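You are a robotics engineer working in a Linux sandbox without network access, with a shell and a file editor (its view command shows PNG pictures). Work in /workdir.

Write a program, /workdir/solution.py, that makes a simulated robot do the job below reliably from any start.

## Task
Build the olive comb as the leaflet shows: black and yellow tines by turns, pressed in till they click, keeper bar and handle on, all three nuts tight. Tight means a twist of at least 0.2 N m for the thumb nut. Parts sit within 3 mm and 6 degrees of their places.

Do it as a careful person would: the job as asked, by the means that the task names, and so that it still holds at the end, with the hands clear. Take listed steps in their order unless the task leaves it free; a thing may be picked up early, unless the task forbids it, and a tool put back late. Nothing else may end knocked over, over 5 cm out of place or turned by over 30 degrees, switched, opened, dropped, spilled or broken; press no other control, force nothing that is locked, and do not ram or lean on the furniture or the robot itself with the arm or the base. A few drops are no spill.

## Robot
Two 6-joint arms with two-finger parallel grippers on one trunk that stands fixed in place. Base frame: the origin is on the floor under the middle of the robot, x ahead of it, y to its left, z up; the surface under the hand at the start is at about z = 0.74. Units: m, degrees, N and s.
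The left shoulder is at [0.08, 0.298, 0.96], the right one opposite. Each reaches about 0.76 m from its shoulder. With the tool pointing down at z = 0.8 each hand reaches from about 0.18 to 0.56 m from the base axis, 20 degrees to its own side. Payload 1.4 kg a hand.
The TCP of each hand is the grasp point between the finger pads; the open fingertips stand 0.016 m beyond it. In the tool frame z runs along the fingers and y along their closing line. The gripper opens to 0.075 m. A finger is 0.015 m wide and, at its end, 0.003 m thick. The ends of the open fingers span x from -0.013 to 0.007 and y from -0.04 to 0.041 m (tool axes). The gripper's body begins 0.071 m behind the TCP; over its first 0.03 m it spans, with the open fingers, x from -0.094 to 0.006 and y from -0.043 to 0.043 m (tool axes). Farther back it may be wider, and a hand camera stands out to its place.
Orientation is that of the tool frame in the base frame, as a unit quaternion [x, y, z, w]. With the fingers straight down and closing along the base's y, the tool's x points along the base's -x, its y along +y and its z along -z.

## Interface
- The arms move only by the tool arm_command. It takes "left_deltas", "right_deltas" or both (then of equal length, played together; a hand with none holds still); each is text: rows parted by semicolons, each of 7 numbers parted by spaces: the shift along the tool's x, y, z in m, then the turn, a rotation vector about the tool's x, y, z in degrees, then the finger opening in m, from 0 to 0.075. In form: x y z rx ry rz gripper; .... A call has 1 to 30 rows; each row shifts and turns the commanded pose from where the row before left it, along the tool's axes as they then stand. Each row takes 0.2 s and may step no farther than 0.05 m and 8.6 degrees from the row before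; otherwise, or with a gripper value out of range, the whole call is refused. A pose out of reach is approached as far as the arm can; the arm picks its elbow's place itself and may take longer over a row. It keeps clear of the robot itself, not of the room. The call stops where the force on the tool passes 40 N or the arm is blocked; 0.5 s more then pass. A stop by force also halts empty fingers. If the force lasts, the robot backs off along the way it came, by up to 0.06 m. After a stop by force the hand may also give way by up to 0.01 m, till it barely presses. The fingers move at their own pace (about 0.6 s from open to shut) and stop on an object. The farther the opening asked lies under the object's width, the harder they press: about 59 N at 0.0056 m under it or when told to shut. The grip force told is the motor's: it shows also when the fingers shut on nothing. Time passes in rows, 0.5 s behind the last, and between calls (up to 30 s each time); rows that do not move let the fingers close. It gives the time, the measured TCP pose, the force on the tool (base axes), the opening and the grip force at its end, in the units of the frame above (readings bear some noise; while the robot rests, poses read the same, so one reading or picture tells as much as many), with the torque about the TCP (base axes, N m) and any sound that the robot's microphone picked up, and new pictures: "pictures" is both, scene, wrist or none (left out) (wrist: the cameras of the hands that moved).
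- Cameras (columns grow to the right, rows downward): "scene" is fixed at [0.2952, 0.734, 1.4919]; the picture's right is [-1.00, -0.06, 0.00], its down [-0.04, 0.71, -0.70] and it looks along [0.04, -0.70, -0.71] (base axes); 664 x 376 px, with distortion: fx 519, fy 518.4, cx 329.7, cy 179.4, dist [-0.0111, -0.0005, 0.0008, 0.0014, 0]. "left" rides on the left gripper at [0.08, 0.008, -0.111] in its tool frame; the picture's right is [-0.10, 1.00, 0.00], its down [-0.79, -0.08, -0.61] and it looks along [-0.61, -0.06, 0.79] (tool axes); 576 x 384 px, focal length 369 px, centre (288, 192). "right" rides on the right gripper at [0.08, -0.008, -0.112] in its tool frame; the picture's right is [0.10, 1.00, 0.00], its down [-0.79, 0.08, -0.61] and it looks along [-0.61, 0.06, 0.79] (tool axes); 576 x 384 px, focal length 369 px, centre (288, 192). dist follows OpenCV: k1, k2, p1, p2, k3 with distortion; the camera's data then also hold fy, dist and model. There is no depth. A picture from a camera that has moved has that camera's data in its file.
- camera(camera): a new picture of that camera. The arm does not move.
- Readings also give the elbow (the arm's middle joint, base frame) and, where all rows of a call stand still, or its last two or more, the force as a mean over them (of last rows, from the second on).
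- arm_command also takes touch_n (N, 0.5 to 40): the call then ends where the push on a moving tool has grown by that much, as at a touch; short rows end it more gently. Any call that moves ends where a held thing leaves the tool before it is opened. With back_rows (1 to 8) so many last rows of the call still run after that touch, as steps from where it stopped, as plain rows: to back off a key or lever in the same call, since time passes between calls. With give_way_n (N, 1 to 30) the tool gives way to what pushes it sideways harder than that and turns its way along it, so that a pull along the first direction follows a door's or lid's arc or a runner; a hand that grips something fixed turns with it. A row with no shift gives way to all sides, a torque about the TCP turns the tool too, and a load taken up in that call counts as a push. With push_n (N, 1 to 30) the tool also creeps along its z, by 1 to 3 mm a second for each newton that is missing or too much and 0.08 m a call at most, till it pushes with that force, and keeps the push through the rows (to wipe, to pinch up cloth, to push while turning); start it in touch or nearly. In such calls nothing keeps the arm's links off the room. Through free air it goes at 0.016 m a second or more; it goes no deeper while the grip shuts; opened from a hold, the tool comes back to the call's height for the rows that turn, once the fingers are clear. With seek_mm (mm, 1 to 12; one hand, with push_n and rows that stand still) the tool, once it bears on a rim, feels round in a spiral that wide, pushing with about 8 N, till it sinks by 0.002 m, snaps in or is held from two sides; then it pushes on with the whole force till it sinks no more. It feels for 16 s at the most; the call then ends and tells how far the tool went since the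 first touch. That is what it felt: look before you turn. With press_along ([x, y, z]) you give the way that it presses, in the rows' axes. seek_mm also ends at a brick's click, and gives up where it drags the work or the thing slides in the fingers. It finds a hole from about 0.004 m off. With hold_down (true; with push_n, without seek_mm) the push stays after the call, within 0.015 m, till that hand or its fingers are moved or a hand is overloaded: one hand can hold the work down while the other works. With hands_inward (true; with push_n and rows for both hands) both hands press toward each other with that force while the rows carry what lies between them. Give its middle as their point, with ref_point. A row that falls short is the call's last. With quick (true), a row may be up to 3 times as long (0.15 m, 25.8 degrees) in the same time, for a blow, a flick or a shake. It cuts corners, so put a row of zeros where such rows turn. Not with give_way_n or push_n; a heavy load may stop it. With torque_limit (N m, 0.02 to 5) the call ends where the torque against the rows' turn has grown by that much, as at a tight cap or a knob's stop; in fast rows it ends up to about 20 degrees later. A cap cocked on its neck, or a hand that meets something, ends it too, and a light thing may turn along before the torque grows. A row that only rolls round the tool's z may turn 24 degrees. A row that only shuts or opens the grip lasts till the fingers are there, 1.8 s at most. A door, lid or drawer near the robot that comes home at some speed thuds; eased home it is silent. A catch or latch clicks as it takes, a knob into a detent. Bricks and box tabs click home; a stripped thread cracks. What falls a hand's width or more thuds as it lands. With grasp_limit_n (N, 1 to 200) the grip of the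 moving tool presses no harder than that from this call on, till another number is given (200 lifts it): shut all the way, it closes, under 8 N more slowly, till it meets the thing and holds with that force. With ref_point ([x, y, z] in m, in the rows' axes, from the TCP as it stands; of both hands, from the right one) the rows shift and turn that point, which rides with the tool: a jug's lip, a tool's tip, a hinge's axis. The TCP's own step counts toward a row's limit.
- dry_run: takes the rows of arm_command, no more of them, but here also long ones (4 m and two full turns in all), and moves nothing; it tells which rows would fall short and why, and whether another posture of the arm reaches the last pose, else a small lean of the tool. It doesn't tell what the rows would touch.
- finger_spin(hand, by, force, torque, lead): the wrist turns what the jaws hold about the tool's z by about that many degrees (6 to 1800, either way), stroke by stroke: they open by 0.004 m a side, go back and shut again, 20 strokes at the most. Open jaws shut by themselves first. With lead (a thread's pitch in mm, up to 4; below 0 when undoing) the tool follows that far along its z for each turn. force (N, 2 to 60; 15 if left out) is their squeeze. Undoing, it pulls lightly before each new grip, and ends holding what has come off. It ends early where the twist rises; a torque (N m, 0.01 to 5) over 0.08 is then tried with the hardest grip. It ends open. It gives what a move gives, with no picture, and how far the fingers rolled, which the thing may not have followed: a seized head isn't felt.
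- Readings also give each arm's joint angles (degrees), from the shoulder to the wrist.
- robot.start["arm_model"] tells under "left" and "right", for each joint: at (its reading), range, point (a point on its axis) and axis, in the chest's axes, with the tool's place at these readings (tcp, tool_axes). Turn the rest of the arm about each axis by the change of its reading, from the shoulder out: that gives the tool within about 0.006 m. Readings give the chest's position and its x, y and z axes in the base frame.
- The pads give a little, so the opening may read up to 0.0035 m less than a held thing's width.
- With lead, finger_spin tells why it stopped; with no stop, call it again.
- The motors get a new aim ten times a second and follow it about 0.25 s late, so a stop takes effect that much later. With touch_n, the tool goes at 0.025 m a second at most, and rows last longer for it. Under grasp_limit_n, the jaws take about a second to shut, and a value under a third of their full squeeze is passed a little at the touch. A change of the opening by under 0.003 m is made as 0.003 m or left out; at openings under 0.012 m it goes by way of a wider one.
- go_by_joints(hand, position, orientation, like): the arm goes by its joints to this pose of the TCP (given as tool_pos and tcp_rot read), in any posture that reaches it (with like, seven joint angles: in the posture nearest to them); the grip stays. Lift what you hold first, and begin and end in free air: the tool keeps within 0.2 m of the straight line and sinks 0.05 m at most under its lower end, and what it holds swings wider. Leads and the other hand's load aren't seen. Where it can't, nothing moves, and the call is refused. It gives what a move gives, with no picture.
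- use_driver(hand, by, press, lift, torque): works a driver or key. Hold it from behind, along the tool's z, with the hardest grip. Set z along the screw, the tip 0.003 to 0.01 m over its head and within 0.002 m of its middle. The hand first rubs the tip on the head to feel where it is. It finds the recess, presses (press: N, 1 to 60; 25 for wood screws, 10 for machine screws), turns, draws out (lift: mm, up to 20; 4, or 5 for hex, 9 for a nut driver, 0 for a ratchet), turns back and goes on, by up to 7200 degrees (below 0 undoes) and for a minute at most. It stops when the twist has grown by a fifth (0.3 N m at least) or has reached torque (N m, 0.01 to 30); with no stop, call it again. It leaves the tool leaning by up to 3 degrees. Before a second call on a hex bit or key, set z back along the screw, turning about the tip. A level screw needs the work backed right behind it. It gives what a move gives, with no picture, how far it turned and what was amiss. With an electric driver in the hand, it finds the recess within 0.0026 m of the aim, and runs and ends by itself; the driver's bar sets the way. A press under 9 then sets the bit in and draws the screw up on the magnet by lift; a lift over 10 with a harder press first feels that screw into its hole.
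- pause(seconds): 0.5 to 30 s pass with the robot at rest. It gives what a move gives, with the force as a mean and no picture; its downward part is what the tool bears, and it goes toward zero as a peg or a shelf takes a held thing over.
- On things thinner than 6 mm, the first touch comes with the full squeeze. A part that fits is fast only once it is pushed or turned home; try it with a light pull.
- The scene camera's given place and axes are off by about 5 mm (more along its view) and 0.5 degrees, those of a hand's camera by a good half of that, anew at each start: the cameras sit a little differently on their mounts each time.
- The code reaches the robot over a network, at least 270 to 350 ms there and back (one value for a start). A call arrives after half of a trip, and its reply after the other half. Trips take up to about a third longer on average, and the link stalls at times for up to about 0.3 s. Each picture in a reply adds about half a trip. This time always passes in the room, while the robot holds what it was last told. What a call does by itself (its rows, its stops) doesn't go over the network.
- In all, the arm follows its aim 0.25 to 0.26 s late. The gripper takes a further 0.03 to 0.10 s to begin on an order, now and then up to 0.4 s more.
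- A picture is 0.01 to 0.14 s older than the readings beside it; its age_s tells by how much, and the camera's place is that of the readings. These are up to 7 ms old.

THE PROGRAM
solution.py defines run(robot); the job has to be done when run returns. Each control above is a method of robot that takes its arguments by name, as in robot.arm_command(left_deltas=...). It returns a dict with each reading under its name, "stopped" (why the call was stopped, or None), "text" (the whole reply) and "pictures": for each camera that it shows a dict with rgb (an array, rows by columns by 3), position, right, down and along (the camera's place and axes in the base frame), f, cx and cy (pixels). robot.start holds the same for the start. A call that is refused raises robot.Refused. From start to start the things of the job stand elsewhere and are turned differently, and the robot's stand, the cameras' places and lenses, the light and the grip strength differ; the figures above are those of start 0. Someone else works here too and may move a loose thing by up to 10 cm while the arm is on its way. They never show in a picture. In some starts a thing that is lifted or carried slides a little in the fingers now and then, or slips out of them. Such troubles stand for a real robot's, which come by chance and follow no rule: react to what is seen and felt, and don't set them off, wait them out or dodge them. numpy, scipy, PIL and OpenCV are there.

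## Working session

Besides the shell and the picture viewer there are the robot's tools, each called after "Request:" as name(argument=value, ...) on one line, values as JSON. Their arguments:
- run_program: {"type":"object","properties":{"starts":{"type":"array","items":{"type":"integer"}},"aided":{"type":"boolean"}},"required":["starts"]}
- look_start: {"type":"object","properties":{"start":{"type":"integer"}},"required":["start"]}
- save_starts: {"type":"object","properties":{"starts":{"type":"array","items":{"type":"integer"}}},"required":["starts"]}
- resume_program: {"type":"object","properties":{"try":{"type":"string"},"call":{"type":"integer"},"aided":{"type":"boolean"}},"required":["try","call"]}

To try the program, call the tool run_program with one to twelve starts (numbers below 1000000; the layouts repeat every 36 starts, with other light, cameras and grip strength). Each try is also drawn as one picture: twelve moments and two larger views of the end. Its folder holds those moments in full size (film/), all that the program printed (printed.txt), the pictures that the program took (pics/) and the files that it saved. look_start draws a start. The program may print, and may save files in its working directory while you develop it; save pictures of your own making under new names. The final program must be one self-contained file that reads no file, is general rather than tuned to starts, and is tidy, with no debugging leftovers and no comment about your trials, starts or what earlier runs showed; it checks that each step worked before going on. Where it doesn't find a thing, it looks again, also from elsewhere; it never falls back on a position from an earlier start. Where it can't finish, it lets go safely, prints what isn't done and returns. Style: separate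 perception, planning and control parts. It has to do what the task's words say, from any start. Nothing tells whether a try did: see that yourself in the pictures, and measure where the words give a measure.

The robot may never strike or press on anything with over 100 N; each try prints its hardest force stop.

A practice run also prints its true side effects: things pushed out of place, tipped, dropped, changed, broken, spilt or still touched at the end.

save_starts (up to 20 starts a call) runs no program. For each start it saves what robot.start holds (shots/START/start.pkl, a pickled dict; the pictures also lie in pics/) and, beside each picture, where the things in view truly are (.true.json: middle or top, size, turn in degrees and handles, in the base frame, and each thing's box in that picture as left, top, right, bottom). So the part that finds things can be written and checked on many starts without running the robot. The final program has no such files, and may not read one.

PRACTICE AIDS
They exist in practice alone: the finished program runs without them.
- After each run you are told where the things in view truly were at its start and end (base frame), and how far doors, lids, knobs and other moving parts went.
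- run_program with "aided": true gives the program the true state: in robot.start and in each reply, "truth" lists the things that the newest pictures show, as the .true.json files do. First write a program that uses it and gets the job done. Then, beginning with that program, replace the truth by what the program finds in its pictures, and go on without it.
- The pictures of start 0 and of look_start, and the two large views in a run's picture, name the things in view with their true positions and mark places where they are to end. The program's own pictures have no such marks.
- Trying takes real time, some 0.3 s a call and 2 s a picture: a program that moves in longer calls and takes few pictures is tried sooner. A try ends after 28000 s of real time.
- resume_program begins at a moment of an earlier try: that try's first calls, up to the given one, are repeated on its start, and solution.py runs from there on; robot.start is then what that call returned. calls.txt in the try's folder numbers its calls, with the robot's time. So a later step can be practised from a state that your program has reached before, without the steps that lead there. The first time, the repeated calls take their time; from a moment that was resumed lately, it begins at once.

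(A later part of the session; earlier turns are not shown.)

```bash
cd /workdir && cat src/e_grips.py
```

```text
# =============================================================================================
# Planning: grips
# =============================================================================================

TAKING, LEAVING = 16 * MM, 9 * MM       # how much wider than a thing the fingers open


@dataclass(frozen=True)
class Step:
    """A part and its seat in the head's frame."""
    name: str
    seat: np.ndarray
    rise: float         # how far above the seat it begins to engage
    enough: float       # nearer to the seat than this, it has found its way


class Grips:
    """The ways to hold a thing: tool poses in its frame, for each grip and each turn about its z
    that leaves the thing alike."""

    def __init__(self, shape, turns, grips):
        grips = [(tool, width, *rest) for tool, width, *rest in grips
                 if room(hand_shape(round((width + LEAVING) / MM)), tool, shape.cloud) > 2 * MM]
        self.turns = np.array([turn(z=2 * np.pi * i / turns) for i in range(turns)])
        tools, self.widths, self.costs, self.for_fitting = map(np.array, zip(*grips))
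        self.tools = self.turns @ tools[:, None]


def grips_at(points, width, depth, headings, leans, best_lean=0, cost=0.0, for_fitting=True):
    """Grips whose pads meet the thing beside a point, `depth` beyond the TCP (mm, degrees).

    Those that lean much serve only to fetch a thing from afar, and not to fit it.
    """
    return [(shift(*np.array(point) * MM) @ leaning(heading * DEG, lean * DEG)
             @ shift(z=-depth * MM), width * MM, cost + ((lean - best_lean) / 40)**2,
             for_fitting and lean - best_lean < 25)
            for point, heading, lean in grid(points, headings, leans)]


def tine_grips(height):
    """Grips for a tine that stands, and for one that has fallen."""
    fallen = [(0, 0, 32)]
    return (grips_at([(0, 0, height)], 9.4, 3, [0], (6, 14, 22, 30, 38, 46), 22)
            + grips_at(fallen, 9.4, 14.5, [0], (56, 125, 138), 90, 2)
            + grips_at(fallen, 9.4, 12.5, [0], (70, 90, 110), 90, 2)
            + grips_at(fallen, 9.4, 14.5, [0], (-42, -55), -60, 3)
            + grips_at(fallen, 9.4, 12.5, [0], (-70, -90), -90, 2))


LEANS = (-10, 0, 10, 20, 30, 40, 48)
BLOCKS = [(143, 0, 21), (-143, 0, 21)]
GRIPS = {name: Grips(SHAPES[name], turns, grips) for name, turns, grips in [
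    ("head", 1, grips_at([(0, -73, 10)], 32, 10.5, (90, -90), LEANS)
     + grips_at([(0, -80, 12.5)], 32, 13, [90], [53], cost=1)
     + grips_at(BLOCKS, 25, 10.5, (0, 180), LEANS, cost=6)
     + grips_at(BLOCKS, 31, 10.5, (90, -90), LEANS, cost=2)
     + grips_at([(0, 0, 18.5)], 18.2, 11.5, (0, 180), (-10, 0, 10, 20, 30))),
    ("bar", 2, grips_at([(0, 0, 6.5)], 24, 11.5, [0], (-6, 0, 6, 12))
     + grips_at([(0, 0, 6.5)], 24, 14, [0], (24, 36, 46))
     + grips_at([(-60, 0, 6.5), (60, 0, 6.5)], 24, 11.5, [0], (-10, 0, 10), 0, 4, False)
     + grips_at([(-120, 0, 6.5), (120, 0, 6.5)], 24, 11.5, [0], (-10, 0, 10), 0, 8, False)),
    ("handle", 1, grips_at([(0, 22, 13)], 26, 7, [90], (-10, 0, 10))
     + grips_at([(0, 22, 13)], 26, 7, [-90], (10, 20, 30), 15)
     + grips_at([(0, 22, 13), (0, -5, 13)], 26, 7, (90, -90), (-30, -20, *LEANS), 0, 0, False)),
    *[(name, 24, grips_at([(0, 0, 11.5)], 27, 9.5, [0], LEANS, 10)
       + grips_at([(0, 0, 12.5)], 27, 13, [0], [53], 10)) for name in NUTS],
    *[(name, 24, tine_grips(40 if colour == YELLOW else 56)) for name, colour in TINES.items()]]}
GRIPS["end"] = Grips(SHAPES["head"], 2,
                     grips_at([(143, 0, 33)], 41, 11.5, (0, 180), (-30, -20, *LEANS)))


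def crowding(name, place, points, wider):
    """What the nearness of points and table costs each way to hold a thing: [grip, turn]."""
    grips = GRIPS[name]
    points = points[length(points - place[:3, 3]) < 0.35]
    clear = np.zeros(grips.tools.shape[:2])
    for grip, tools in enumerate(place @ grips.tools):
        hand = hand_shape(round(grips.widths[grip] / MM), round(wider / MM))
        over_table = apply(tools, hand.corners)[..., 2].min(1) > TABLE_Z
        for index in np.flatnonzero(over_table & (abs(tools[:, 2, 1]) < 0.3)):
            clear[grip, index] = room(hand, tools[index], points)
    return np.where(clear > 2 * MM, 3 * ramp(clear, 10 * MM, 0)**2, np.inf)


def hold_costs(world, name, places, crowded, reserve, rise=0.0):
    """What it costs to hold a thing at these places and above them: [place, side, grip, turn]."""
    grips = GRIPS[name]
    costs = np.full((len(places), len(SIDES), *crowded.shape), np.inf, np.float32)
    free = np.isfinite(crowded) & (grips.for_fitting[:, None] | (rise == 0))
    tools = places[:, None] @ grips.tools[free]
    own = (crowded + grips.costs[:, None] / 2)[free]
    for index, side in enumerate(SIDES):
        costs[:, index, free] = own + np.max([effort(world, side, shift(z=z) @ tools, reserve)
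                                              for z in {0.0, rise}], 0)
    return costs


def costs_at(world, name, place, wider, rise=0.0, reserve=SCANT):
    """What it costs to hold a thing at one place among the other things: [side, grip, turn]."""
    crowded = crowding(name, place, obstacles(moved(world, name, place), [name]), wider)
    return hold_costs(world, name, place[None], crowded, reserve, rise)[0]


def taking_costs(world, name, reserve=SCANT):
    """What it costs to take a thing from where it is."""
    rise = LIFT * (world.parent[name] == "rack")
    return costs_at(world, name, world.pose(name), TAKING, rise, reserve)


def cheapest(costs):
    """The index of the least cost, or None if all are infinite."""
    return np.unravel_index(costs.argmin(), costs.shape) if np.isfinite(costs).any() else None


def plan_grip(world, name, target, rise=0.0):
    """The (side, grip, turn) with which to take a thing that is to go to a target, or None."""
    leaving = costs_at(world, name, target, LEAVING, rise).min(-1, keepdims=True)
    return cheapest(taking_costs(world, name) + leaving)


def can_take(world, name, reserve=SCANT):
    return bool(cheapest(taking_costs(world, name, reserve)))


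STROKES = {8: 0.0, 6: 0.7, 4: 2.0}      # a stroke's length in turns of a nut's grips, and its cost
TURNING_HAND = np.array([point for point in grid(*[range(-120, 121, 15)] * 2, range(15, 240, 15))
                         if np.hypot(*point[:2]) <= min(30 + point[2], 120)]) * MM


def stroke_costs(holding):
    """From the costs of holding a nut, those of turning it clockwise: [..., stroke].

    Short of its end, a stroke has to pass a hold with the fingertips over the part under the nut.
    """
    tools = GRIPS[NUTS[0]].tools
    holding = holding + 25 * (1 + tools[..., 2, 2])     # a leaning hand feels less
    crosswise = np.where(abs(tools[..., 0, 1]) > 0.7, 0, np.inf)
    return np.stack([cost + np.max([np.roll(holding, i, -1) for i in range(count + 1)], 0)
                     + np.min([np.roll(crosswise, i, -1) for i in range(count - 1)], 0)
                     for count, cost in STROKES.items()], -1)


def steadying_costs(world, seat, places, reserve, without=()):
    """What it costs the other hand to steady an end of the head at these places, while a nut is
    turned on a seat: [place, side that turns, grip, end]. Each hand keeps to its own side."""
    head = world.pose("head")
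    points = np.vstack([obstacles(world, without), apply(head @ seat, TURNING_HAND)])
    costs = hold_costs(world, "end", places, crowding("end", head, points, 0), reserve)
    leftward = places[:, 1, :3] @ unit((GRIPS["end"].tools[0] - seat)[:, :3, 3]).T
    return np.where(np.stack([leftward, -leftward], 1)[:, :, None] > 0.35, costs, np.inf)[:, ::-1]


def plan_stroke(world, step):
    """The side, first hold and angle of a stroke that turns a nut, and where on the head the other
    hand has to be; or None."""
    head = world.pose("head")
    steadying = steadying_costs(world, step.seat, head[None], SCANT)[0]
    choice = cheapest(stroke_costs(costs_at(world, step.name, head @ step.seat, LEAVING)
                                   + steadying.min((1, 2), keepdims=True)))
    if choice is None:
        return None
    side, grip, first, stroke = choice
    return (SIDES[side], GRIPS[step.name].tools[grip, first], list(STROKES)[stroke] * 15 * DEG,
            GRIPS["end"].tools[cheapest(steadying[side])])


# =============================================================================================
# Planning: places on the table
# =============================================================================================

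FINGER_ROOM = 25 * MM
SETTING_DOWN = 7 * MM           # by which the head may miss its place


def moved(world, name, place, parent=None):
    """The world as it will be with a thing in another place."""
    then = world.fork()
    then.put(name, place, parent=parent)
    return then


def foreseen(world, station, steps):
    """The world as it will be with the head at a station and these steps done."""
    then = moved(world, "head", station)
    for step in steps:
        then.put(step.name, step.seat, parent="head")
    return then


def footprint(name, place=np.eye(4)):
    return thinned(apply(place, SHAPES[name].cloud) * [1, 1, 0], 12 * MM)


def outline(world, name):
    """The footprint of a thing with all that is on it, in its frame."""
    return np.vstack([footprint(part, world.relative(part, name))
                      for part in world.family(name) if part in (name, "handle")])


def gaps(world, names, places, points):
    """How far, seen from above, points keep from these things at each of their places."""
    under = [footprint(name, world.pose(name)) for name in names if name in world.place]
    tree = cKDTree(np.vstack(under + [np.zeros((1, 3))])[:, :2])
    return tree.query(apply(places, points)[..., :2], distance_upper_bound=0.08)[0].min(-1)


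def overhang(world, places, points):
    """How far points reach beyond what is known to be table, at each of their places."""
    spots = apply(places, points)[..., :2]
    return np.maximum(world.table[0] - spots, spots - world.table[1]).max((-1, -2))


def table_places(world, name, spacing, yaws):
    """Places all over the table at which a thing would be well supported."""
    xs, ys = (np.arange(low, high, spacing) for low, high in zip(*world.table))
    places = on_table(*np.transpose(grid(xs, ys, yaws))) @ LYING[name]
    return places[overhang(world, places, 0.9 * footprint(name)) < 0]


def station_costs(world, places, steps, reserve):
    """The places at which the head could stand for these steps, and what each of them costs."""
    here = world.pose("head")
    later = foreseen(world, here, steps)

    def elsewhere():
        return (places != here).any((1, 2))

    costs = (4.0 * elsewhere() + 3 * length(places[:, :2, 3] - here[:2, 3])
             + 0.5 * abs(wrap(yaw_of(places) - yaw_of(here))))
    points = outline(later, "head")
    if later.parent["handle"] == "head":
        costs[overhang(world, places, apply(HANDLE_SEAT, np.array([[0, 20 * MM, 0]]))) > 0] = np.inf
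    for name, least, enough in (("rack", 12 * MM, 40 * MM), ("leaflet", 20 * MM, 70 * MM)):
        gap = gaps(world, [name], places, points)
        costs += np.where(gap > least, 2 * ramp(gap, enough, least), np.inf)
    places, costs = places[np.isfinite(costs)], costs[np.isfinite(costs)]
    costs += 3 * ramp(overhang(world, places, np.zeros((1, 3))), -70 * MM, -15 * MM)**2
    for name in world.loose_parts():
        in_the_way = gaps(world, [name], places, points) < FINGER_ROOM
        costs[in_the_way] += 1.5 if can_take(world, name) else np.inf

    def reserves():
        return reserve + SETTING_DOWN * elsewhere()[:, None]

    def off_head(then):
        return set(SHAPES) - set(then.family("head"))

    def holding(name, seat, then, rise):
        crowded = crowding(name, here @ seat, obstacles(then, off_head(then) | {name}), LEAVING)
        return hold_costs(world, name, places @ seat, crowded, reserves(), rise)

    def steadying(step):
        return steadying_costs(later, step.seat, places, reserves(), off_head(later)).min((2, 3)) / 4

    costs += sum(steadying(step).min(1) for step in steps if step.name in NUTS)
    for index in sorted(range(len(steps)), key=lambda i: GRIPS[steps[i].name].tools.size):
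        step = steps[index]
        best = np.argsort(costs)[:min(np.isfinite(costs).sum(),
                                      2000000 // GRIPS[step.name].tools.size)]
        places, costs = places[best], costs[best]
        then = foreseen(world, here, steps[:index])
        held = holding(step.name, step.seat, then, step.rise)
        if step.name in NUTS:
            held = stroke_costs(held).min(-1) + steadying(step)[..., None, None]
        if world.parent[step.name] == "rack":
            held = (held + taking_costs(world, step.name, reserve).min(-1, keepdims=True)) / 3
        costs = costs + held.min((1, 2, 3))
    moving = (holding("head", np.eye(4), world, 0.0) + taking_costs(world, "head")).min((1, 2, 3))
    costs = costs + elsewhere() * np.minimum(moving / 2, 6)
    return places[np.isfinite(costs)], costs[np.isfinite(costs)]


def stations(world, steps):
    """Places for the head, each with the first steps that it is good for; the best come first."""
    places = np.concatenate([world.pose("head")[None],
                             table_places(world, "head", 20 * MM, np.arange(0, 360, 10) * DEG)])
    breaks = [i for i, step in enumerate(steps) if step.name in ("bar", "handle") and i > 0]
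    counts = sorted({len(steps), *breaks}, reverse=True)
    for reserve, count in dict.fromkeys(grid((AMPLE, SCANT), counts) + grid((AMPLE, SCANT), [1])):
        good, costs = station_costs(world, places, steps[:count], reserve)
        for index in np.argsort(costs)[[i for i in (0, 1, 3, 8, 20, 50) if i < len(costs)]]:
            yield good[index], steps[:count]


def halts(world, then, name, onward):
    """Free places to which a thing can go now, and from which it can go on later.

    `then` is the later world, and `onward` what each side and grip will cost at the far end.
    """
    yaws = [0] if name in NUTS else np.arange(0, 360, 20) * DEG
    places = table_places(world, name, 25 * MM, yaws)
    others = set(SHAPES) - set(world.family(name))
    points = SHAPES[name].cloud[::5] if name in TINES else outline(world, name)
    gap = np.min([gaps(state, others, places, points) for state in (world, then)], 0)
    places, gap = places[gap > FINGER_ROOM], gap[gap > FINGER_ROOM]
    alone = crowding(name, on_table(0, 0, 0) @ LYING[name], np.zeros((1, 3)), TAKING)
    there = hold_costs(world, name, places, alone, AMPLE).min(-1)
    taken = taking_costs(world, name).min(-1)
    costs = ((there + taken).min((1, 2)) + (there + onward).min((1, 2))
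             + 2 * ramp(gap, 80 * MM, 0) + length(places[:, :3, 3] - world.pose(name)[:3, 3]))
    for _ in range(12):
        if not np.isfinite(costs).any():
            break
        place = places[costs.argmin()]
        costs[length(places[:, :3, 3] - place[:3, 3]) < 40 * MM] += 1
        later = costs_at(then, name, place, TAKING).min(-1) + onward
        if cheapest(later) and plan_grip(world, name, place):
            yield place


def touches(name, way):
    """The ways to slide a thing: where to touch, from under its middle, the hold and the opening.

    The fingertips go behind it. A nut may lie too far off for that, but is light enough to go
    along under the flat of a finger. A hand on its side can lean more, and so it reaches farther.
    """
    if name in NUTS:
        return [(shift(z=SHAPES[name].corners[:, 2].max()),
                 leaning(0, 76 * DEG) @ turn(z=roll * np.pi / 2)
                 @ shift(2 * MM, roll * (OPEN / 2 + 4 * MM), -8 * MM), OPEN) for roll in (1, -1)]
    return [(shift(*(-way * behind * MM), 7 * MM),
             leaning(0, lean * DEG) @ turn(z=roll * np.pi / 2) @ shift(z=-16 * MM),
             0 if roll else 40 * MM)
            for lean, roll in grid((0, 20, -20), [0]) + grid((30, 40, 48), (1, -1))
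            for behind in (26, 36, 48, 60, 72)]


def plan_slide(world, name, reserve=SCANT):
    """The side, hold, opening and shift that slide a thing to where it can be gripped, or None."""
    place, others = world.pose(name), set(SHAPES) - {name}
    side, around = nearer_side(place[:3, 3]), obstacles(world, [name])
    way = unit(np.array([0.45, ARM_BASE[side][1, 3]]) - place[:2, 3])
    far = next((far for far in np.arange(20, 150, 25) * MM
                if can_take(moved(world, name, shift(*(way * far)) @ place), name, reserve)), None)
    if far is None:
        return None
    slide = shift(*(way * (far + 20 * MM)))
    passed = between(place, slide @ place, np.linspace(0.3, 1, 6))
    if gaps(world, others, passed, footprint(name)).min() < 8 * MM:
        return None
    for aside, (touch, hold, opening) in grid((0, 12, -12, 25, -25), touches(name, way)):
        tool = shift(*place[:3, 3]) @ touch @ turn(z=bearing(side, place[:3, 3]) + aside * DEG) @ hold
        tools, hand = between(tool, slide @ tool, (0, 0.5, 1)), hand_shape(round(opening / MM))
        if (in_reach(world, side, tools, reserve).all()
                and all(room(hand, tool, around) > 8 * MM for tool in tools)
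                and (name in NUTS or room(hand, tool, obstacles(world, others)) > 5 * MM)):
            return side, inverse(place) @ tool, opening, slide
    return None


def plan_clearing(world, name):
    """The (thing, place) move that lets a hand get at a thing behind it, or None."""
    def gets_at(then):
        return can_take(then, name) or plan_slide(then, name)

    for other in [*world.loose_parts(), "head"]:
        if other != name and gets_at(moved(world, other, np.eye(4))):
            for place in halts(world, world, other, 0.0):
                if gets_at(moved(world, other, place)):
                    return other, place
    return None


def plan_arrangement(world, steps):
    """The (thing, place) moves that bring the first steps within reach, and how many of them."""
    for station, served in stations(world, steps):
        moves = moves_for(world.fork(), station, served)
        if moves is not None:
            return moves, len(served)
    raise Trouble(f"the {steps[0].name} cannot be brought to its place")


def fitting_costs(world, step):
    """What it costs each side and grip to fit a part; with an ample reserve, if any of them can."""
    for reserve in (AMPLE, SCANT):
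        costs = costs_at(world, step.name, world.pose("head") @ step.seat, LEAVING, step.rise, reserve)
        if cheapest(costs) and step.name not in TINES:      # a tine cannot change hands
            break
    return costs.min(-1)


def moves_for(world, station, steps):
    """The moves that take the head to a station and have the parts at hand there, or None."""
    moves, names = [], [step.name for step in steps]
    for name in dict.fromkeys([names[0], *world.loose_parts()]):
        index = names.index(name) if name in names else len(names)
        then, onward = foreseen(world, station, steps[:index]), 0.0
        if name in names:
            onward = fitting_costs(then, steps[index])
            if not cheapest(onward) or (name in NUTS and not plan_stroke(then, steps[index])):
                return None
        if world.parent[name] == "head":
            continue
        clear = gaps(then, then.family("head"), world.pose(name), SHAPES[name].cloud) > 15 * MM
        at_hand = {reserve: clear and (name not in names or cheapest(
            taking_costs(then, name, reserve).min(-1) + onward)) for reserve in (SCANT, AMPLE)}
        if at_hand[SCANT if name in TINES else AMPLE]:
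            continue
        halt = next(halts(world, then, name, onward), None)
        if halt is not None:
            moves.append((name, halt))
            world.put(name, halt)
        elif not at_hand[SCANT]:
            return None
    if (station == world.pose("head")).all():
        return moves
    if not plan_grip(world, "head", station):
        onward = costs_at(world, "head", station, LEAVING).min(-1)
        moves.append(("head", next(halts(world, world, "head", onward), None)))
        if moves[-1][1] is None:
            return None
    return moves + [("head", station)]


def leaflet_steps(world):
    """The parts in the leaflet's order. Of like parts, the one nearest the head comes first."""
    def nearest_first(names):
        return sorted(names, key=lambda name: length(world.relative(name, "head")[:3, 3]))

    def onto(name, stud):
        seat = shift(stud.x, stud.y, stud.seat) @ turn(z=stud.heading)
        return Step(name, seat, stud.top - stud.seat, 10 * MM)

    steps = [Step(name, shift(x, 0, SOCKET_TOP), TINE_PEG, 6.5 * MM)
             for colour, sockets in ((YELLOW, SOCKET_X[1::2]), (BLACK, SOCKET_X[::2]))
             for name, x in zip(nearest_first(t for t in TINES if TINES[t] == colour), sockets)]
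    nuts = nearest_first(NUTS)
    bar = Step("bar", BAR_SEAT, SOCKET_TOP + TINE_HEIGHT[BLACK] - BAR_SEAT[2, 3], 9 * MM)
    handle = Step("handle", HANDLE_SEAT, HANDLE_STUD.top - 7 * MM, 5.5 * MM)
    return [*steps, bar, *map(onto, nuts, BAR_STUDS), handle, onto(nuts[-1], HANDLE_STUD)]
```

```bash
cd /workdir && cat dev/rec.py dev/x4.py dev/x9.py
```

```text
# ---------------- dev only
import pickle, time as _time, traceback, base64, zlib
np.set_printoptions(precision=2, suppress=True, linewidth=200)
_OUT = []
import sys as _sys, types as _types
_m = _sys.modules['solx'] = _types.ModuleType('solx')
for _c in (Lead, Step): _c.__module__ = 'solx'; setattr(_m, _c.__name__, _c)
_REC = None
def say(*a):
    _OUT.append('[%d %.0f] ' % (len(_REC.log) - 1, _REC.t) + ' '.join(('%.2f' % x) if isinstance(x, float) else str(x) for x in a))
class Rec:
    def __init__(s, robot):
        global _REC
        _REC = s
        s.robot = robot; s.start = robot.start; s.Refused = robot.Refused; s.log = [('start', {}, robot.start)]; s.t = robot.start.get('time', 0); s.snaps = {}; s.job = None; s.t0 = _time.time()
    def __getattr__(s, name):
        def f(**kw):
            r = getattr(s.robot, name)(**kw)
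            k = dict(r); s.t = r.get('time', s.t)
            if r.get('pictures'):
                k['pictures'] = {c: {**p, 'rgb': None} for c, p in r['pictures'].items()}
                if s.job: k['world'] = zlib.compress(pickle.dumps(s.job.world.__dict__), 1)
            if s.job: k['aim_before'] = dict(s.job.arms.aim)
            k['real'] = _time.time() - s.t0
            s.log.append((name, kw, k))
            extra = [l for l in r['text'].split('\n') if 'out of reach' in l or not l.startswith(('time', 'left', 'right', 'chest', 'stops so', 'stopped'))]
            if name != 'camera' and (extra or r.get('stopped')): say('  TEXT', r.get('stopped') or '', '|'.join(extra)[:300])
            return r
        return f
    def snap(s, label):
        j = s.job
        s.snaps[label] = (len(s.log) - 1 + SNAP_BASE * (s.start['time'] > 0), zlib.compress(pickle.dumps((j.world.__dict__, {k: v for k, v in j.arms.__dict__.items() if k not in ('robot', 'world', 'reply')}, {k: v for k, v in j.__dict__.items() if k not in ('arms', 'world', 'lookout', 'hands', 'start', 'runners')}, {k: v for k, v in j.hands.__dict__.items() if k not in ('arms', 'world', 'lookout')})), 1))
        say('SNAP', label); say('  stretch', *[j.world.errors[h][STRETCH] / DEG for h in SIDES])
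    def save(s):
        say('real time', _time.time() - s.t0, 'cpu', _time.process_time(), 'pictures', sum(len(r.get('pictures') or ()) for _, _, r in s.log))
        pickle.dump(s.log, open('log.pkl', 'wb')); pickle.dump(s.snaps, open('snaps.pkl', 'wb')); open('out.txt', 'w').write('\n'.join(_OUT) + '\n')
_fitted = fitted
_M = []
def fitted(*a, **k):
    t, m = _fitted(*a, **k); _M.append('%d/%d' % (m.shown, m.expected)); return t, m
def _seeing(f):
    def g(world, view, name, *a, **k):
        before = world.place[name]; _M.clear()
        tool = world.pose(view.camera)
        ok = f(world, view, name, *a, **k); d = inverse(before) @ world.place[name]
        say('  ' + f.__name__, view.camera, name, ok, *_M, (d[:3, 3] / MM).round(1), (rotation_vector(d) / DEG).round(1), 'arm', ((world.pose(view.camera) - tool)[:3, 3] / MM).round(1))
        return ok
    return g
track, recognise = _seeing(track), _seeing(recognise)
def _moving(f):
    def g(self, side, goal, *a, **k):
        r = f(self, side, goal, *a, **k)
        say('   ', f.__name__, side[0], (goal[:3, 3] / MM).round(), 'lean %d' % round(np.arccos(min(1, -goal[2, 2])) / DEG), 'miss', (self.miss(side, goal) / MM).round(1), 'bias', (self.lead[side].terms[:, 0] / DEG).round(1), self.lead[side].terms[:, 1].round(1), 'F', self.reply[side + '_contact_force'], 'gap %.1f' % (self.world.gap[side] / MM))
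        return r
    return g
Arms.travel, Arms.glide = _moving(Arms.travel), _moving(Arms.glide)
def _short(x):
    if isinstance(x, np.ndarray): return '(%.3f %.3f %d)' % (x[0, 3], x[1, 3], yaw_of(x) / DEG) if x.shape == (4, 4) else str(x.round(3)) if x.size < 7 else 'arr%d' % len(x)
    if isinstance(x, Step): return x.name
    if isinstance(x, View): return 'v'
    if isinstance(x, (tuple, list)): return '(' + ' '.join(map(_short, x)) + ')'
    return '%.4f' % x if isinstance(x, float) else str(x)[:30]
def _traced(f):
    def g(self, *a, **k):
        say('>', f.__name__, *map(_short, a))
        r = f(self, *a, **k)
        if r is not None: say('<', f.__name__, _short(r))
        return r
    return g
for _c, _names in ((Hands, 'take insert set_down let_go move put_back slide'), (NutRunner, 'wring run_down'), (Lookout, 'survey find_again find sits review'), (Arms, 'press twist')):
    for _n in _names.split():
        if hasattr(_c, _n): setattr(_c, _n, _traced(getattr(_c, _n)))
_hos = height_over_seat
def height_over_seat(world, view, name, seat):
    _M.clear(); h = _hos(world, view, name, seat); say('  HEIGHT', name, h and float(h / MM), *_M, truth(name[:3], world.pose(name)[:3, 3])); return h
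_pa = plan_arrangement
def plan_arrangement(world, steps):
    t = _time.process_time(); m = _pa(world, steps); say('  PLAN', _short(m[::-1]), 'cpu', _time.process_time() - t); return m
_do = Job.do
def _do2(self, step):
    try: return _do(self, step)
    except Trouble as t:
        say('TROUBLE', t, [f.name for f in traceback.extract_tb(t.__traceback__) if f.name != 'g'][2:]); _REC.snap('trouble%d' % (len(_REC.log) - 1)); raise
Job.do = _do2
def truth(name, near=None):
    for _, _, r in _REC.log[::-1]:
        if r.get('pictures'):
            ts = [t for t in r.get('truth') or [] if name in t['name']]
            if near is not None: ts = sorted(ts, key=lambda t: length(np.array(t['centre']) - near))[:1]
            return [(t['centre'], t['yaw'], t['tilt']) for t in ts]
def run(robot):
    rec = Rec(robot)
    try:
        resumed = robot.start.get('time', 1) > 0
        if resumed:
            first = robot.start if 'left_tool_pos' in robot.start else robot.pause(seconds=0.5)
            rec.start = {**first, 'pictures': {'scene': dict(right=[1, 0, 0], down=[0, 1, 0], along=[0, 0, 1], position=[0, 0, 0])}}
        job = rec.job = Job(rec)
        if SNAP and resumed:
            w, a, j, h = pickle.loads(zlib.decompress(base64.b64decode(SNAP)))
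            job.world.__dict__.update(w); job.arms.__dict__.update(a); job.__dict__.update(j); job.hands.__dict__.update(h)
        main(job, rec, SNAP_LABEL if resumed else None)
    except Exception:
        say(traceback.format_exc()); print(_OUT[-1][-200:])
    finally:
        rec.save()
def main(job, rec, label):
    w, a = job.world, job.arms
    if not label:
        job.look_round(); rec.snap('surveyed')
    try:
        while job.steps:
            rec.snap(job.steps[0].name)
            job.persist(job.steps[0]); job.steps.pop(0)
        print('done')
    except Trouble as t: print('GAVE UP', t); say('GAVE UP', t)
    job.withdraw()
def main(job, rec, label):
    w, a = job.world, job.arms
    step = job.steps[0]
    r = NutRunner(job.hands, step)
    def line(): return wrap(yaw_of(inverse(w.pose('head')) @ w.pose(r.side)) + np.pi / 2, np.pi) / DEG
    def note(lab):
        tw = Arms.twist.__closure__[0].cell_contents(a, r.side, r.nut[:3, 3]); F = a.reply[r.side + '_contact_force']; g = w.gap[r.side] / MM
        a.view(r.side); n = truth('nut', r.nut[:3, 3])[0]; h = truth('head')[0]; b = truth('bar')[0]
        say('AT', lab, 'line %.0f' % line(), 'n%d' % wrap(216 - n[1] + h[1], 360), 'H%d/%d' % h[1:], 'tw %.2f' % tw, 'bar', b[0][2], b[2], 'post %.1f' % (apply(w.pose(OTHER[r.side]), hand_shape(41).corners)[:, 2].min() / MM - 740))
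        return wrap(216 - n[1] + h[1], 360)
    def aim():
        for _ in range(4):
            try: return r.aim()
            except Lost as l: job.lookout.find_again(l.name)
    def wring(lab, force=8, span=30, at=0, squeeze=FULL_GRIP, tips=True):
        w.place[step.name] = step.seat
        aim()
        start = 15 * round(((line() - at + 20) % 180 - 20) / 15); r.roll(0, start * DEG)
        if tips:
            a.set_fingers(r.side, 29 * MM); r.hold = shift(z=-4 * MM) @ r.hold
            r.bear([start * DEG] * 4, force * ramp(np.arange(4), -1, 2))
        r.grip(squeeze)
        angles = (start + np.sign(span) * np.arange(5, abs(span) + 16, 5).clip(0, abs(span))) * DEG
        r.bear(angles, force); n = note(lab)
        r.bear([r.angle() - 4 * DEG * np.sign(span)] * 3, np.linspace(force, 0, 3)); r.release(4)
        return n
    def trial(lab, **k):
        for _ in range(2): wring(lab, **k)
        for _ in range(3):
            if wring('  undo', span=-45, at=-15) < 12: break
    aim(); o = OTHER[r.side]; a.glide(o, shift(z=5 * MM) @ w.pose(o)); trial('high tips'); trial('high', tips=False)
    a.glide(o, shift(z=-10 * MM) @ w.pose(o)); trial('low tips')
    a.park(o)
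    r.aim = lambda hold=r.hold: (setattr(r, 'hold', shift(z=4 * MM) @ hold), job.hands.reach_for(r.side, step.name, r.hold, NUT_WIDTH + LEAVING, 55 * MM, alone=False))
    for _ in range(2): wring('alone tips', force=26)
```

```bash
cd /workdir && cat src/a_geometry.py src/b_shapes.py
```

```text
"""Build the olive comb: yellow tines, black tines, keeper bar, two nuts, handle, last nut.

The file has five parts.
  Models      poses, the arm's kinematics and the shapes of the parts
  Perception  fits the shapes to the pictures, and calibrates the arms as it does so
  Planning    grasps, places on the table and collision-free paths
  Control     rows for the arms, with the joints' friction taken out
  Job         the leaflet's steps, each of them checked
Poses are 4 x 4 matrices. Lengths are metres, but the drawings of the shapes are in millimetres.
"""
import contextlib
import copy
import functools
import itertools
from dataclasses import dataclass

import cv2
import numpy as np
from scipy.ndimage import gaussian_filter1d
from scipy.spatial import cKDTree
from scipy.spatial.transform import Rotation

MM = 1e-3
DEG = np.pi / 180
TABLE_Z = 0.74
SIDES = ("left", "right")
OTHER = {"left": "right", "right": "left"}


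class Trouble(Exception):
    """A step did not work out."""


class Lost(Trouble):
    """A thing is not where it was taken to be."""

    def __init__(self, name):
        super().__init__(f"the {name} is not where it was")
        self.name = name


# =============================================================================================
# Models: poses
# =============================================================================================

def pose(rotation=np.eye(3), position=(0, 0, 0)):
    out = np.eye(4)
    out[:3, :3], out[:3, 3] = rotation, position
    return out


def shift(x=0.0, y=0.0, z=0.0):
    return pose(position=(x, y, z))


def turn(x=0.0, y=0.0, z=0.0):
    """The pose that a rotation vector stands for."""
    return pose(cv2.Rodrigues(np.array([x, y, z], float))[0])


def nudge(six):
    """The pose of a shift and a rotation vector."""
    return shift(*six[:3]) @ turn(*six[3:])


def rotation_vector(frame):
    return Rotation.from_matrix(frame[..., :3, :3]).as_rotvec()


def inverse(frame):
    return np.linalg.inv(frame)


def apply(frame, points):
    """Points (n x 3) as one pose, or each of a stack of poses, moves them."""
    return points @ np.swapaxes(frame[..., :3, :3], -1, -2) + frame[..., None, :3, 3]


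def length(vectors):
    return np.linalg.norm(vectors, axis=-1)


def unit(vectors):
    return vectors / np.maximum(length(vectors), 1e-12)[..., None]


def wrap(angle, period=2 * np.pi):
    return (angle + period / 2) % period - period / 2


def on_table(x, y, yaw):
    """One pose, or a stack of poses, flat on the table."""
    x, y, yaw = np.broadcast_arrays(x, y, yaw)
    out = np.zeros(x.shape + (4, 4)) + shift(z=TABLE_Z)
    out[..., 0, 0] = out[..., 1, 1] = np.cos(yaw)
    out[..., 1, 0], out[..., 0, 1] = np.sin(yaw), -np.sin(yaw)
    out[..., 0, 3], out[..., 1, 3] = x, y
    return out


def yaw_of(frame):
    return np.arctan2(frame[..., 1, 0], frame[..., 0, 0])


def tilt_of(frame):
    return np.arccos(np.clip(frame[..., 2, 2], -1, 1))


def between(start, end, shares):
    """Poses along the straight way from one pose to another."""
    spin = rotation_vector(inverse(start) @ end)
    way = end[:3, 3] - start[:3, 3]
    return np.array([shift(*(way * s)) @ start @ turn(*(spin * s)) for s in shares])


def hinge_twists(points, axes):
    """The twists (6 x n: velocity at the origin, spin) of unit turns about lines."""
    return np.c_[np.cross(points, axes), axes].T


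def frame_twists(frame):
    """The twists (6 x 6) of unit shifts along, and unit turns about, a frame's axes."""
    shifts = np.vstack([frame[:3, :3], np.zeros((3, 3))])
    return np.hstack([shifts, hinge_twists(frame[:3, 3], frame[:3, :3].T)])


def from_axes(axes, position):
    """The pose with the proper rotation that is nearest to three rounded axes."""
    u, _, vt = np.linalg.svd(np.transpose(axes))
    return pose(u @ vt, position)


# =============================================================================================
# Models: the arm
# =============================================================================================

ARM_BASE = {"left": shift(0.06, 0.3, 0.96), "right": shift(0.06, -0.3, 0.96)}
READING_SIGNS = {"left": np.array([-1, 1, 1, 1, 1, 1]), "right": np.array([1, 1, 1, 1, -1, -1])}
READING_ZEROS = np.array([0, 0, 90, 90, 90, 0])
JOINT_LOW = np.array([-120, -60, -88, -178, -88, -118]) * DEG
JOINT_HIGH = np.array([120, 118, 85, -2, 88, 118]) * DEG
JOINT_AXES = np.array([[0, 0, 1], [0, 1, 0], [0, 1, 0], [0, 1, 0], [1, 0, 0], [0, 0, 1.0]])
LINKS = np.array([[0, 0, 0], [20, 0, 0], [0, 0, 264], [245, 0, 60], [0, 0, -74], [0, 0, 0]]) * MM
LINK_SHIFTS = [shift(*link) for link in LINKS]
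JOINT_SPINS = [np.pad(np.cross(np.eye(3), axis), (0, 1)) for axis in JOINT_AXES]
FINGERS_DOWN = turn(y=np.pi)
WRIST_TO_TOOL = FINGERS_DOWN @ shift(0.044, 0, 0.1663)
CAMERA_MOUNT = {
    "left": from_axes([[-0.0974, 0.9953, 0], [-0.7872, -0.077, -0.6119], [-0.609, -0.0597, 0.791]],
                      (0.0802, 0.0081, -0.1118)),
    "right": from_axes([[0.0974, 0.9953, 0], [-0.7872, 0.077, -0.6119], [-0.609, 0.0597, 0.791]],
                       (0.0802, -0.0081, -0.1118)),
}


def link_frames(joints):
    """The frames after each joint, and then the tool's, from the arm's base."""
    frames = [np.eye(4)]
    angles = np.moveaxis(joints, -1, 0)[..., None, None]
    for link, spin, sine, cosine in zip(LINK_SHIFTS, JOINT_SPINS, np.sin(angles), np.cos(angles)):
        frames.append(frames[-1] @ (link + sine * spin + (1 - cosine) * (spin @ spin)))
    return np.array(frames[1:] + [frames[-1] @ WRIST_TO_TOOL])


def joint_twists(frames):
    axes = np.einsum("nij,nj->ni", frames[:6, :3, :3], JOINT_AXES)
    return hinge_twists(frames[:6, :3, 3], axes)


def solve_joints(tools):
    """Joint angles for tool poses (from the arm's base), and the reach that is left over."""
    wrist = tools @ inverse(WRIST_TO_TOOL)
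    x, y, z = np.moveaxis(wrist[..., :3, 3], -1, 0)
    swing = np.arctan2(y, x)
    rest = on_table(0, 0, -swing)[..., :3, :3] @ wrist[..., :3, :3]
    pitch = np.arctan2(rest[..., 0, 2], rest[..., 2, 2])
    sway = -np.arcsin(np.clip(rest[..., 1, 2], -1, 1))
    roll = np.arctan2(rest[..., 1, 0], rest[..., 1, 1])
    ahead = np.hypot(x, y) - LINKS[1, 0] - LINKS[4, 2] * np.sin(pitch)
    up = z - LINKS[4, 2] * np.cos(pitch)
    upper, fore, span = length(LINKS[2]), length(LINKS[3]), np.hypot(ahead, up)
    bend = np.arccos(np.clip((span**2 - upper**2 - fore**2) / (2 * upper * fore), -1, 1))
    shoulder = np.arctan2(ahead, up) - np.arctan2(fore * np.sin(bend), upper + fore * np.cos(bend))
    elbow = bend - np.arctan2(LINKS[3, 0], LINKS[3, 2])
    joints = np.stack([swing, shoulder, elbow, pitch - shoulder - elbow, sway, roll], -1)
    return joints, upper + fore - span


def sag_loads(joints):
    """Roughly the torques (N m) of the arm's own weight on shoulder and elbow."""
    shoulder, elbow = joints[..., 1], joints[..., 2]
    on_elbow = 4.2 * np.cos(shoulder + elbow - 0.24)
    return np.stack([7.2 * np.sin(shoulder) + on_elbow, on_elbow], -1)


def stretch(joints):
    """Zero while the elbow is well bent, and one when it is nearly straight."""
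    return np.interp(joints[..., 2:3], [-58 * DEG, -34 * DEG], [1, 0])


def leaning(heading, lean, cant=0.0):
    """The tool's orientation when it points down, and ahead by `lean` towards `heading`.

    The closing line stays level, unless `cant` turns the tool about its own x axis.
    """
    return turn(z=heading) @ turn(y=-lean) @ FINGERS_DOWN @ turn(x=cant)


# =============================================================================================
# Models: the shapes of the parts
# =============================================================================================

ORANGE, GREEN, YELLOW, BLACK, METAL, WOOD, REDDISH, BRIGHT, DARK, CREASE = range(10)
PLAIN = -1                      # hides what lies behind it, but its own edges are not used

SOCKET_TOP = 24 * MM
SOCKET_X = np.arange(-5, 6) * 20 * MM
RACK_TOP = 16 * MM
TINE_PEG = 11 * MM              # a tine's origin is under its collar, above the peg
TINE_HEIGHT = {BLACK: 88 * MM, YELLOW: 66 * MM}
RACK_SLOTS = {BLACK: [shift((i - 2.5) * 36 * MM, 24 * MM, RACK_TOP) for i in range(6)],
              YELLOW: [shift((i - 2) * 36 * MM, -24 * MM, RACK_TOP) for i in range(5)]}
BAR_SEAT = shift(z=28 * MM)
HANDLE_HOLE = 68 * MM           # from the handle's middle, along its y
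HANDLE_SEAT = shift(y=-62 * MM - HANDLE_HOLE)
NUT_WIDTH = 27 * MM
NUT_LOBES = 0.8 * MM            # by which its rim is not round
PITCH = 1 * MM


@dataclass(frozen=True)
class Stud:
    """A stud in the head's frame: its place, its top and the face that its nut bears on."""
    x: float
    y: float
    top: float
    seat: float
    heading: float = 0.0    # of the part that the nut clamps


BAR_STUDS = (Stud(143 * MM, 0, 53 * MM, 40 * MM), Stud(-143 * MM, 0, 53 * MM, 40 * MM))
HANDLE_STUD = Stud(0, -62 * MM, 31.5 * MM, 19 * MM, 90 * DEG)


class Solid:
    """A convex body between two polygons that have as many corners."""

    def __init__(self, low, high, look):
        low, high = np.array(low, float) * MM, np.array(high, float) * MM
        n = len(low)
        this = np.arange(n)
        after = (this + 1) % n
        self.look = look
        self.corners = np.vstack([low, high])
        self.middle = self.corners.mean(0)
        normals = np.vstack([np.cross(high[after] - low, high - low[after]),
                             np.cross(low, low[after]).sum(0), np.cross(high, high[after]).sum(0)])
        faces = np.vstack([(low + low[after] + high + high[after]) / 4, low.mean(0), high.mean(0)])
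        self.normals = unit(normals) * np.sign(((faces - self.middle) * normals).sum(1))[:, None]
        self.offsets = (self.normals * faces).sum(1)
        self.starts = np.vstack([low, low, high])
        self.ends = np.vstack([high, low[after], high[after]])
        self.face_a = self.normals[np.tile(this, 3)]
        self.face_b = self.normals[np.r_[(this - 1) % n, [n] * n, [n + 1] * n]]


class Loop:
    """A closed line on a face; `look` says how its inside differs from its outside."""

    def __init__(self, points, look, facing=1):
        self.look = look
        self.starts = np.array(points, float) * MM
        self.ends = np.roll(self.starts, -1, 0)
        self.middle = self.starts.mean(0)
        self.face_a = np.tile([0.0, 0.0, facing], (len(self.starts), 1))
        self.face_b = -self.face_a


class Shape:
    """Solids and loops, and probes: points that should (+) or should not (-) show a colour.

    Edges under the height `shaded` are lost in the thing's own shadow.
    """

    def __init__(self, solids, loops=(), probes=(), shaded=-np.inf):
        parts = [*solids, *loops]
        counts = [len(part.starts) for part in parts]
        self.solids = solids
        self.probes = [(np.array(points, float) * MM, look, w) for points, look, w in probes]
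        self.starts = np.vstack([part.starts for part in parts])
        self.ends = np.vstack([part.ends for part in parts])
        self.face_a = np.vstack([part.face_a for part in parts])
        self.face_b = np.vstack([part.face_b for part in parts])
        self.middles = np.repeat([part.middle for part in parts], counts, 0)
        self.looks = np.repeat([part.look for part in parts], counts)
        self.looks[np.maximum(self.starts, self.ends)[:, 2] < shaded * MM] = PLAIN
        self.is_loop = np.repeat([isinstance(part, Loop) for part in parts], counts)
        self.corners = np.vstack([solid.corners for solid in solids])
        self.normals = np.vstack([solid.normals for solid in solids])
        self.offsets = np.concatenate([solid.offsets for solid in solids])
        self.first_faces = np.cumsum([0] + [len(solid.offsets) for solid in solids[:-1]])
        self.solid_looks = np.array([solid.look for solid in solids])
        self.centre = (self.corners.min(0) + self.corners.max(0)) / 2
        self.radius = length(self.corners - self.centre).max()

    def cloud(self):
        """Points along all edges and just under all faces, a few millimetres apart."""
        edges = [np.linspace(a, b, int(length(b - a) / (5 * MM)) + 2)
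                 for a, b in zip(self.starts, self.ends)]
        lattice = np.array(grid(*(np.arange(high - 0.1 * MM, low, -10 * MM) for low, high
                                  in zip(self.corners.min(0), self.corners.max(0)))))
        skin = lattice[abs(self.distance(lattice) + 4 * MM) < 4 * MM]
        return thinned(np.vstack([self.corners, *edges, skin]), 4 * MM)

    def distance(self, points):
        """How far points lie outside the shape, at least; below zero inside it."""
        beyond = points @ self.normals.T - self.offsets
        return np.maximum.reduceat(beyond, self.first_faces, -1).min(-1)

    def cast(self, eye, points):
        """The share of the way from the eye to each point at which it meets the shape, and the
        look of what it meets."""
        shares, looks = np.full(len(points), np.inf), np.full(len(points), PLAIN)
        near = length(np.cross(unit(points - eye), self.centre - eye)) < self.radius
        if near.any():
            slope = (points[near] - eye) @ self.normals.T + 1e-15
            crossing = (self.offsets - self.normals @ eye) / slope
            enter = np.maximum.reduceat(np.where(slope < 0, crossing, 0), self.first_faces, 1)
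            leave = np.minimum.reduceat(np.where(slope > 0, crossing, 9), self.first_faces, 1)
            enter[enter >= leave] = np.inf
            shares[near], looks[near] = enter.min(1), self.solid_looks[enter.argmin(1)]
        return shares, looks

    def outline(self, eye, spacing):
        """Points on silhouettes and facing loops, an angle apart: places, outward ways, edges."""
        sight = eye - self.starts
        front_a, front_b = (sight * self.face_a).sum(1) > 0, (sight * self.face_b).sum(1) > 0
        edges = np.flatnonzero((front_a != front_b) & (self.looks != PLAIN)
                               & (front_a | ~self.is_loop))
        angles = length(unit(sight[edges]) - unit(eye - self.ends[edges]))
        passed = np.r_[0, np.cumsum(angles)]
        marks = np.arange(spacing / 2, passed[-1], spacing)
        index = np.searchsorted(passed, marks) - 1
        edges, share = edges[index], (marks - passed[index]) / angles[index]
        along = self.ends[edges] - self.starts[edges]
        points = self.starts[edges] + share[:, None] * along
        outward = unit(np.cross(along, points - eye))
        outward *= np.sign(((points - self.middles[edges]) * outward).sum(1))[:, None]
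        return points, outward, edges


def thinned(points, spacing):
    return points[np.unique(np.floor(points / spacing), axis=0, return_index=True)[1]]


def level(corners, z):
    return [(x, y, z) for x, y in corners]


def rectangle(x0, x1, y0, y1, z):
    return level([(x0, y0), (x1, y0), (x1, y1), (x0, y1)], z)


def circle(x, y, z, radius):
    angles = np.arange(12) * 30 * DEG
    radius = radius * 1.015         # as wide, on average, as the true circle
    return level(zip(x + radius * np.cos(angles), y + radius * np.sin(angles)), z)


def box(x0, x1, y0, y1, z0, z1, look=PLAIN):
    return Solid(rectangle(x0, x1, y0, y1, z0), rectangle(x0, x1, y0, y1, z1), look)


def cone(x, y, z0, z1, r0, r1, look=PLAIN):
    return Solid(circle(x, y, z0, r0), circle(x, y, z1, r1), look)


def grid(*axes):
    return list(itertools.product(*axes))


def head_shape():
    """The origin is on the table under the middle socket; the neck points along -y."""
    web = [(-50.6, -17), (50.6, -17), (16, -60), (-16, -60)]
    solids = [box(-159.3, 159.3, -17, 17, 0.8, 11.2, ORANGE),
              box(-16, 16, -85.8, -17, 0.8, 7, ORANGE),
              Solid(level(web, 0.8), level(web, 5.7), ORANGE)]
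    loops = []
    for s in (1, -1):
        solids += [box(s * 127.4, s * 158.5, -12.4, 12.4, 11, 27.7, ORANGE),
                   box(s * 11, s * 16, -85.8, -17, 7, 16, ORANGE)]
        loops += [Loop(rectangle(s * 127.4, s * 158.5, -12.4, 12.4, 27.7), CREASE),
                  Loop(rectangle(s * 11, s * 16, -85.8, -19, 16), CREASE)]
    for stud in (*BAR_STUDS, HANDLE_STUD):
        solids.append(cone(stud.x / MM, stud.y / MM, 7, stud.top / MM, 3, 3))
    for x in SOCKET_X / MM:
        solids.append(cone(x, 0, 11, 24, 9.1, 9.1, ORANGE))
        loops += [Loop(circle(x, 0, 24, 9.1), CREASE), Loop(circle(x, 0, 22.4, 4.1), DARK)]
    along = np.linspace(-150, 150, 11)
    inside = grid(along, (-9, 9), [8]) + grid((-11, 11), (-30, -45, -60, -76), [7])
    around = (grid(along, [36], [8]) + grid((-150, -110, -70, 70, 110, 150), [-36], [8])
              + grid((-178, 178), (-9, 9), [8]) + grid((-34, 34), [-76], [7]))
    return Shape(solids, loops, [(inside, ORANGE, 1), (around, ORANGE, -1)])


def rack_shape():
    inside = grid(np.linspace(-100, 100, 6), (-38, 0, 38), [16])
    around = grid((-90, -30, 30, 90), (-68, 68), [8]) + grid((-130, 130), (-30, 0, 30), [8])
    return Shape([box(-112, 112, -48, 48, 0, 16)],
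                 [Loop(rectangle(-112.1, 112.1, -48.1, 48.1, 16), CREASE)],
                 [(inside, WOOD, 1), (around, WOOD, -1)])


def tine_shape(colour):
    top = TINE_HEIGHT[colour] / MM
    profile = [(-TINE_PEG / MM, -9, 2.45, 3.68), (-9, 0, 3.68, 3.68), (0, 4.45, 7.5, 7.5),
               (4.45, top - 22, 4.8, 4.8), (top - 22, top, 4.8, 2.3)]
    solids = [cone(0, 0, *piece, colour) for piece in profile]
    return Shape(solids, [], [(grid([0], [0], np.linspace(3, top - 10, 6)), colour, 0.25)])


def bar_shape():
    holes = [(x, 6) for x in SOCKET_X / MM] + [(stud.x / MM, 3.7) for stud in BAR_STUDS]
    loops = [Loop(rectangle(-160, 160, -12, 12, 12), BRIGHT)]
    loops += [Loop(circle(x, 0, 12, radius), DARK) for x, radius in holes]
    inside = (grid((-154, -132, -116, 116, 132, 154), (-5, 5), [12])
              + grid(range(-90, 91, 20), (-7, 7), [12]))
    around = grid(np.linspace(-150, 150, 9), (-28, 28), [8]) + grid((-172, 172), (-6, 0, 6), [10])
    return Shape([box(-160, 160, -12, 12, 0, 12)], loops,
                 [(inside, METAL, 1), (around, METAL, -1)])


def handle_shape():
    """A rounded wooden grip, and a flat tang along +y."""
    def ring(y, size):
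        quarter = np.array([13 + 6.6j, 11.3 + 11.3j, 6.6 + 13j])
        return [(c.real, y, 13 + c.imag) for i in range(4) for c in size * quarter * 1j**i]

    rings = [ring(*at) for at in ((-92.7, 0.62), (-91, 0.86), (-86.3, 1), (32.4, 1), (37.1, 0.86),
                                  (38.8, 0.62))]
    grip = [Solid(a, b, WOOD) for a, b in itertools.pairwise(rings)]
    loops = [Loop(rectangle(-10, 10, 38, 91.8, 19.1), CREASE),
             Loop(circle(0, HANDLE_HOLE / MM, 19.1, 3.75), DARK)]
    along = np.linspace(-82, 28, 6)
    around = grid((-29, 29), along, [13]) + grid((-5, 5), (-110, 56), [13])
    return Shape([*grip, box(-10, 10, 36, 92, 7, 19.1)], loops,
                 [(grid((-5, 5), along, [13]), WOOD, 0.7), (around, WOOD, -0.9),
                  (grid((-4, 4), (48, 58, 82), [19]), METAL, 0.3),
                  (grid((-24, 24), (58, 82), [13]), METAL, -0.3)], shaded=8)


def nut_shape():
    return Shape([cone(0, 0, 0, 4.7, 6, 6), cone(0, 0, 4.7, 17, 13.1, 13.1, GREEN)],
                 [Loop(circle(0, 0, 17, 3.1), DARK)],
                 [(circle(0, 0, 12, 8), GREEN, 1), (circle(0, 0, 11, 25), GREEN, -2)])


def leaflet_shape():
    """A sheet that leans on its stand, known by the three rows of combs that are drawn on it."""
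    def strokes(middles):
        return [(x + along, -96.5 + 0.451 * (up - 0.2 * along), 0.892 * (up - 0.2 * along))
                for x, up in middles for along in (-36, -12, 12, 36)]

    drawn = [(0, 216), (133, 216), (-133, 120), (0, 120), (133, 120), (-133, 46), (0, 46)]
    blank = [(x, up + 24) for x, up in drawn] + [(x, up - 28) for x, up in drawn]
    return Shape([Solid(rectangle(-210, 210, -96.5, 96.5, 0), rectangle(-210, 210, 35, 40, 265),
                        PLAIN)], [],
                 [(strokes([(-133, 216)]), ORANGE, 0.4), (strokes(drawn), REDDISH, 0.6),
                  (strokes(blank), REDDISH, -0.6)])


@functools.lru_cache(maxsize=None)
def hand_shape(gap_mm, stroke_mm=0):
    """Fingers, gripper body, wrist motor and camera, in the tool's frame.

    With a stroke, the fingers fill all the room that they pass through as they open by that much.
    """
    camera = [[(x, y, z) for x, z in ((89, -105), (102, -122), (85, -136), (71, -118))]
              for y in (-20, 20)]
    solids = [box(-94, 6, -43, 43, -101, -70), cone(-44, 0, -240, -101, 36, 36),
              Solid(*camera, PLAIN), box(-10, 80, -12, 12, -130, -114)]
    sections = [(16, -6.5, 3), (-12, -28, 7.5), (-40, -54, 19), (-56, -88, 25), (-70, -88, 28)]
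    for s in (1, -1):
        rings = [rectangle(back, 6.3, s * gap_mm / 2, s * ((gap_mm + stroke_mm) / 2 + thick), z)
                 for z, back, thick in sections]
        solids += [Solid(a, b, PLAIN) for a, b in itertools.pairwise(rings)]
    return Shape(solids)


# A finger's outline as its own camera sees it, from the outer flank over the tip to the back edge;
# y counts from the pad.
FINGER_OUTLINE = np.array([[6.47, 24.6, -54], [6.08, 7.47, -11.91], [6.2, 2.55, 15.32],
                           [4.77, 0.26, 15.9], [-7.64, -0.37, 12.4], [-47.34, 1.99, -32.43]]) * MM

TINES = {f"{word} tine {i + 1}": colour for word, colour in (("yellow", YELLOW), ("black", BLACK))
         for i in range(len(RACK_SLOTS[colour]))}
NUTS = ("nut 1", "nut 2", "nut 3")
SHAPES = {"head": head_shape(), "rack": rack_shape(), "bar": bar_shape(), "handle": handle_shape(),
          "leaflet": leaflet_shape(), **{name: nut_shape() for name in NUTS},
          **{name: tine_shape(colour) for name, colour in TINES.items()}}
LYING = {name: shift(z=7.5 * MM) @ turn(y=np.pi / 2 + 4.5 * MM / TINE_HEIGHT[TINES[name]])
         if name in TINES else np.eye(4) for name in SHAPES}     # how each thing rests on the table
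```

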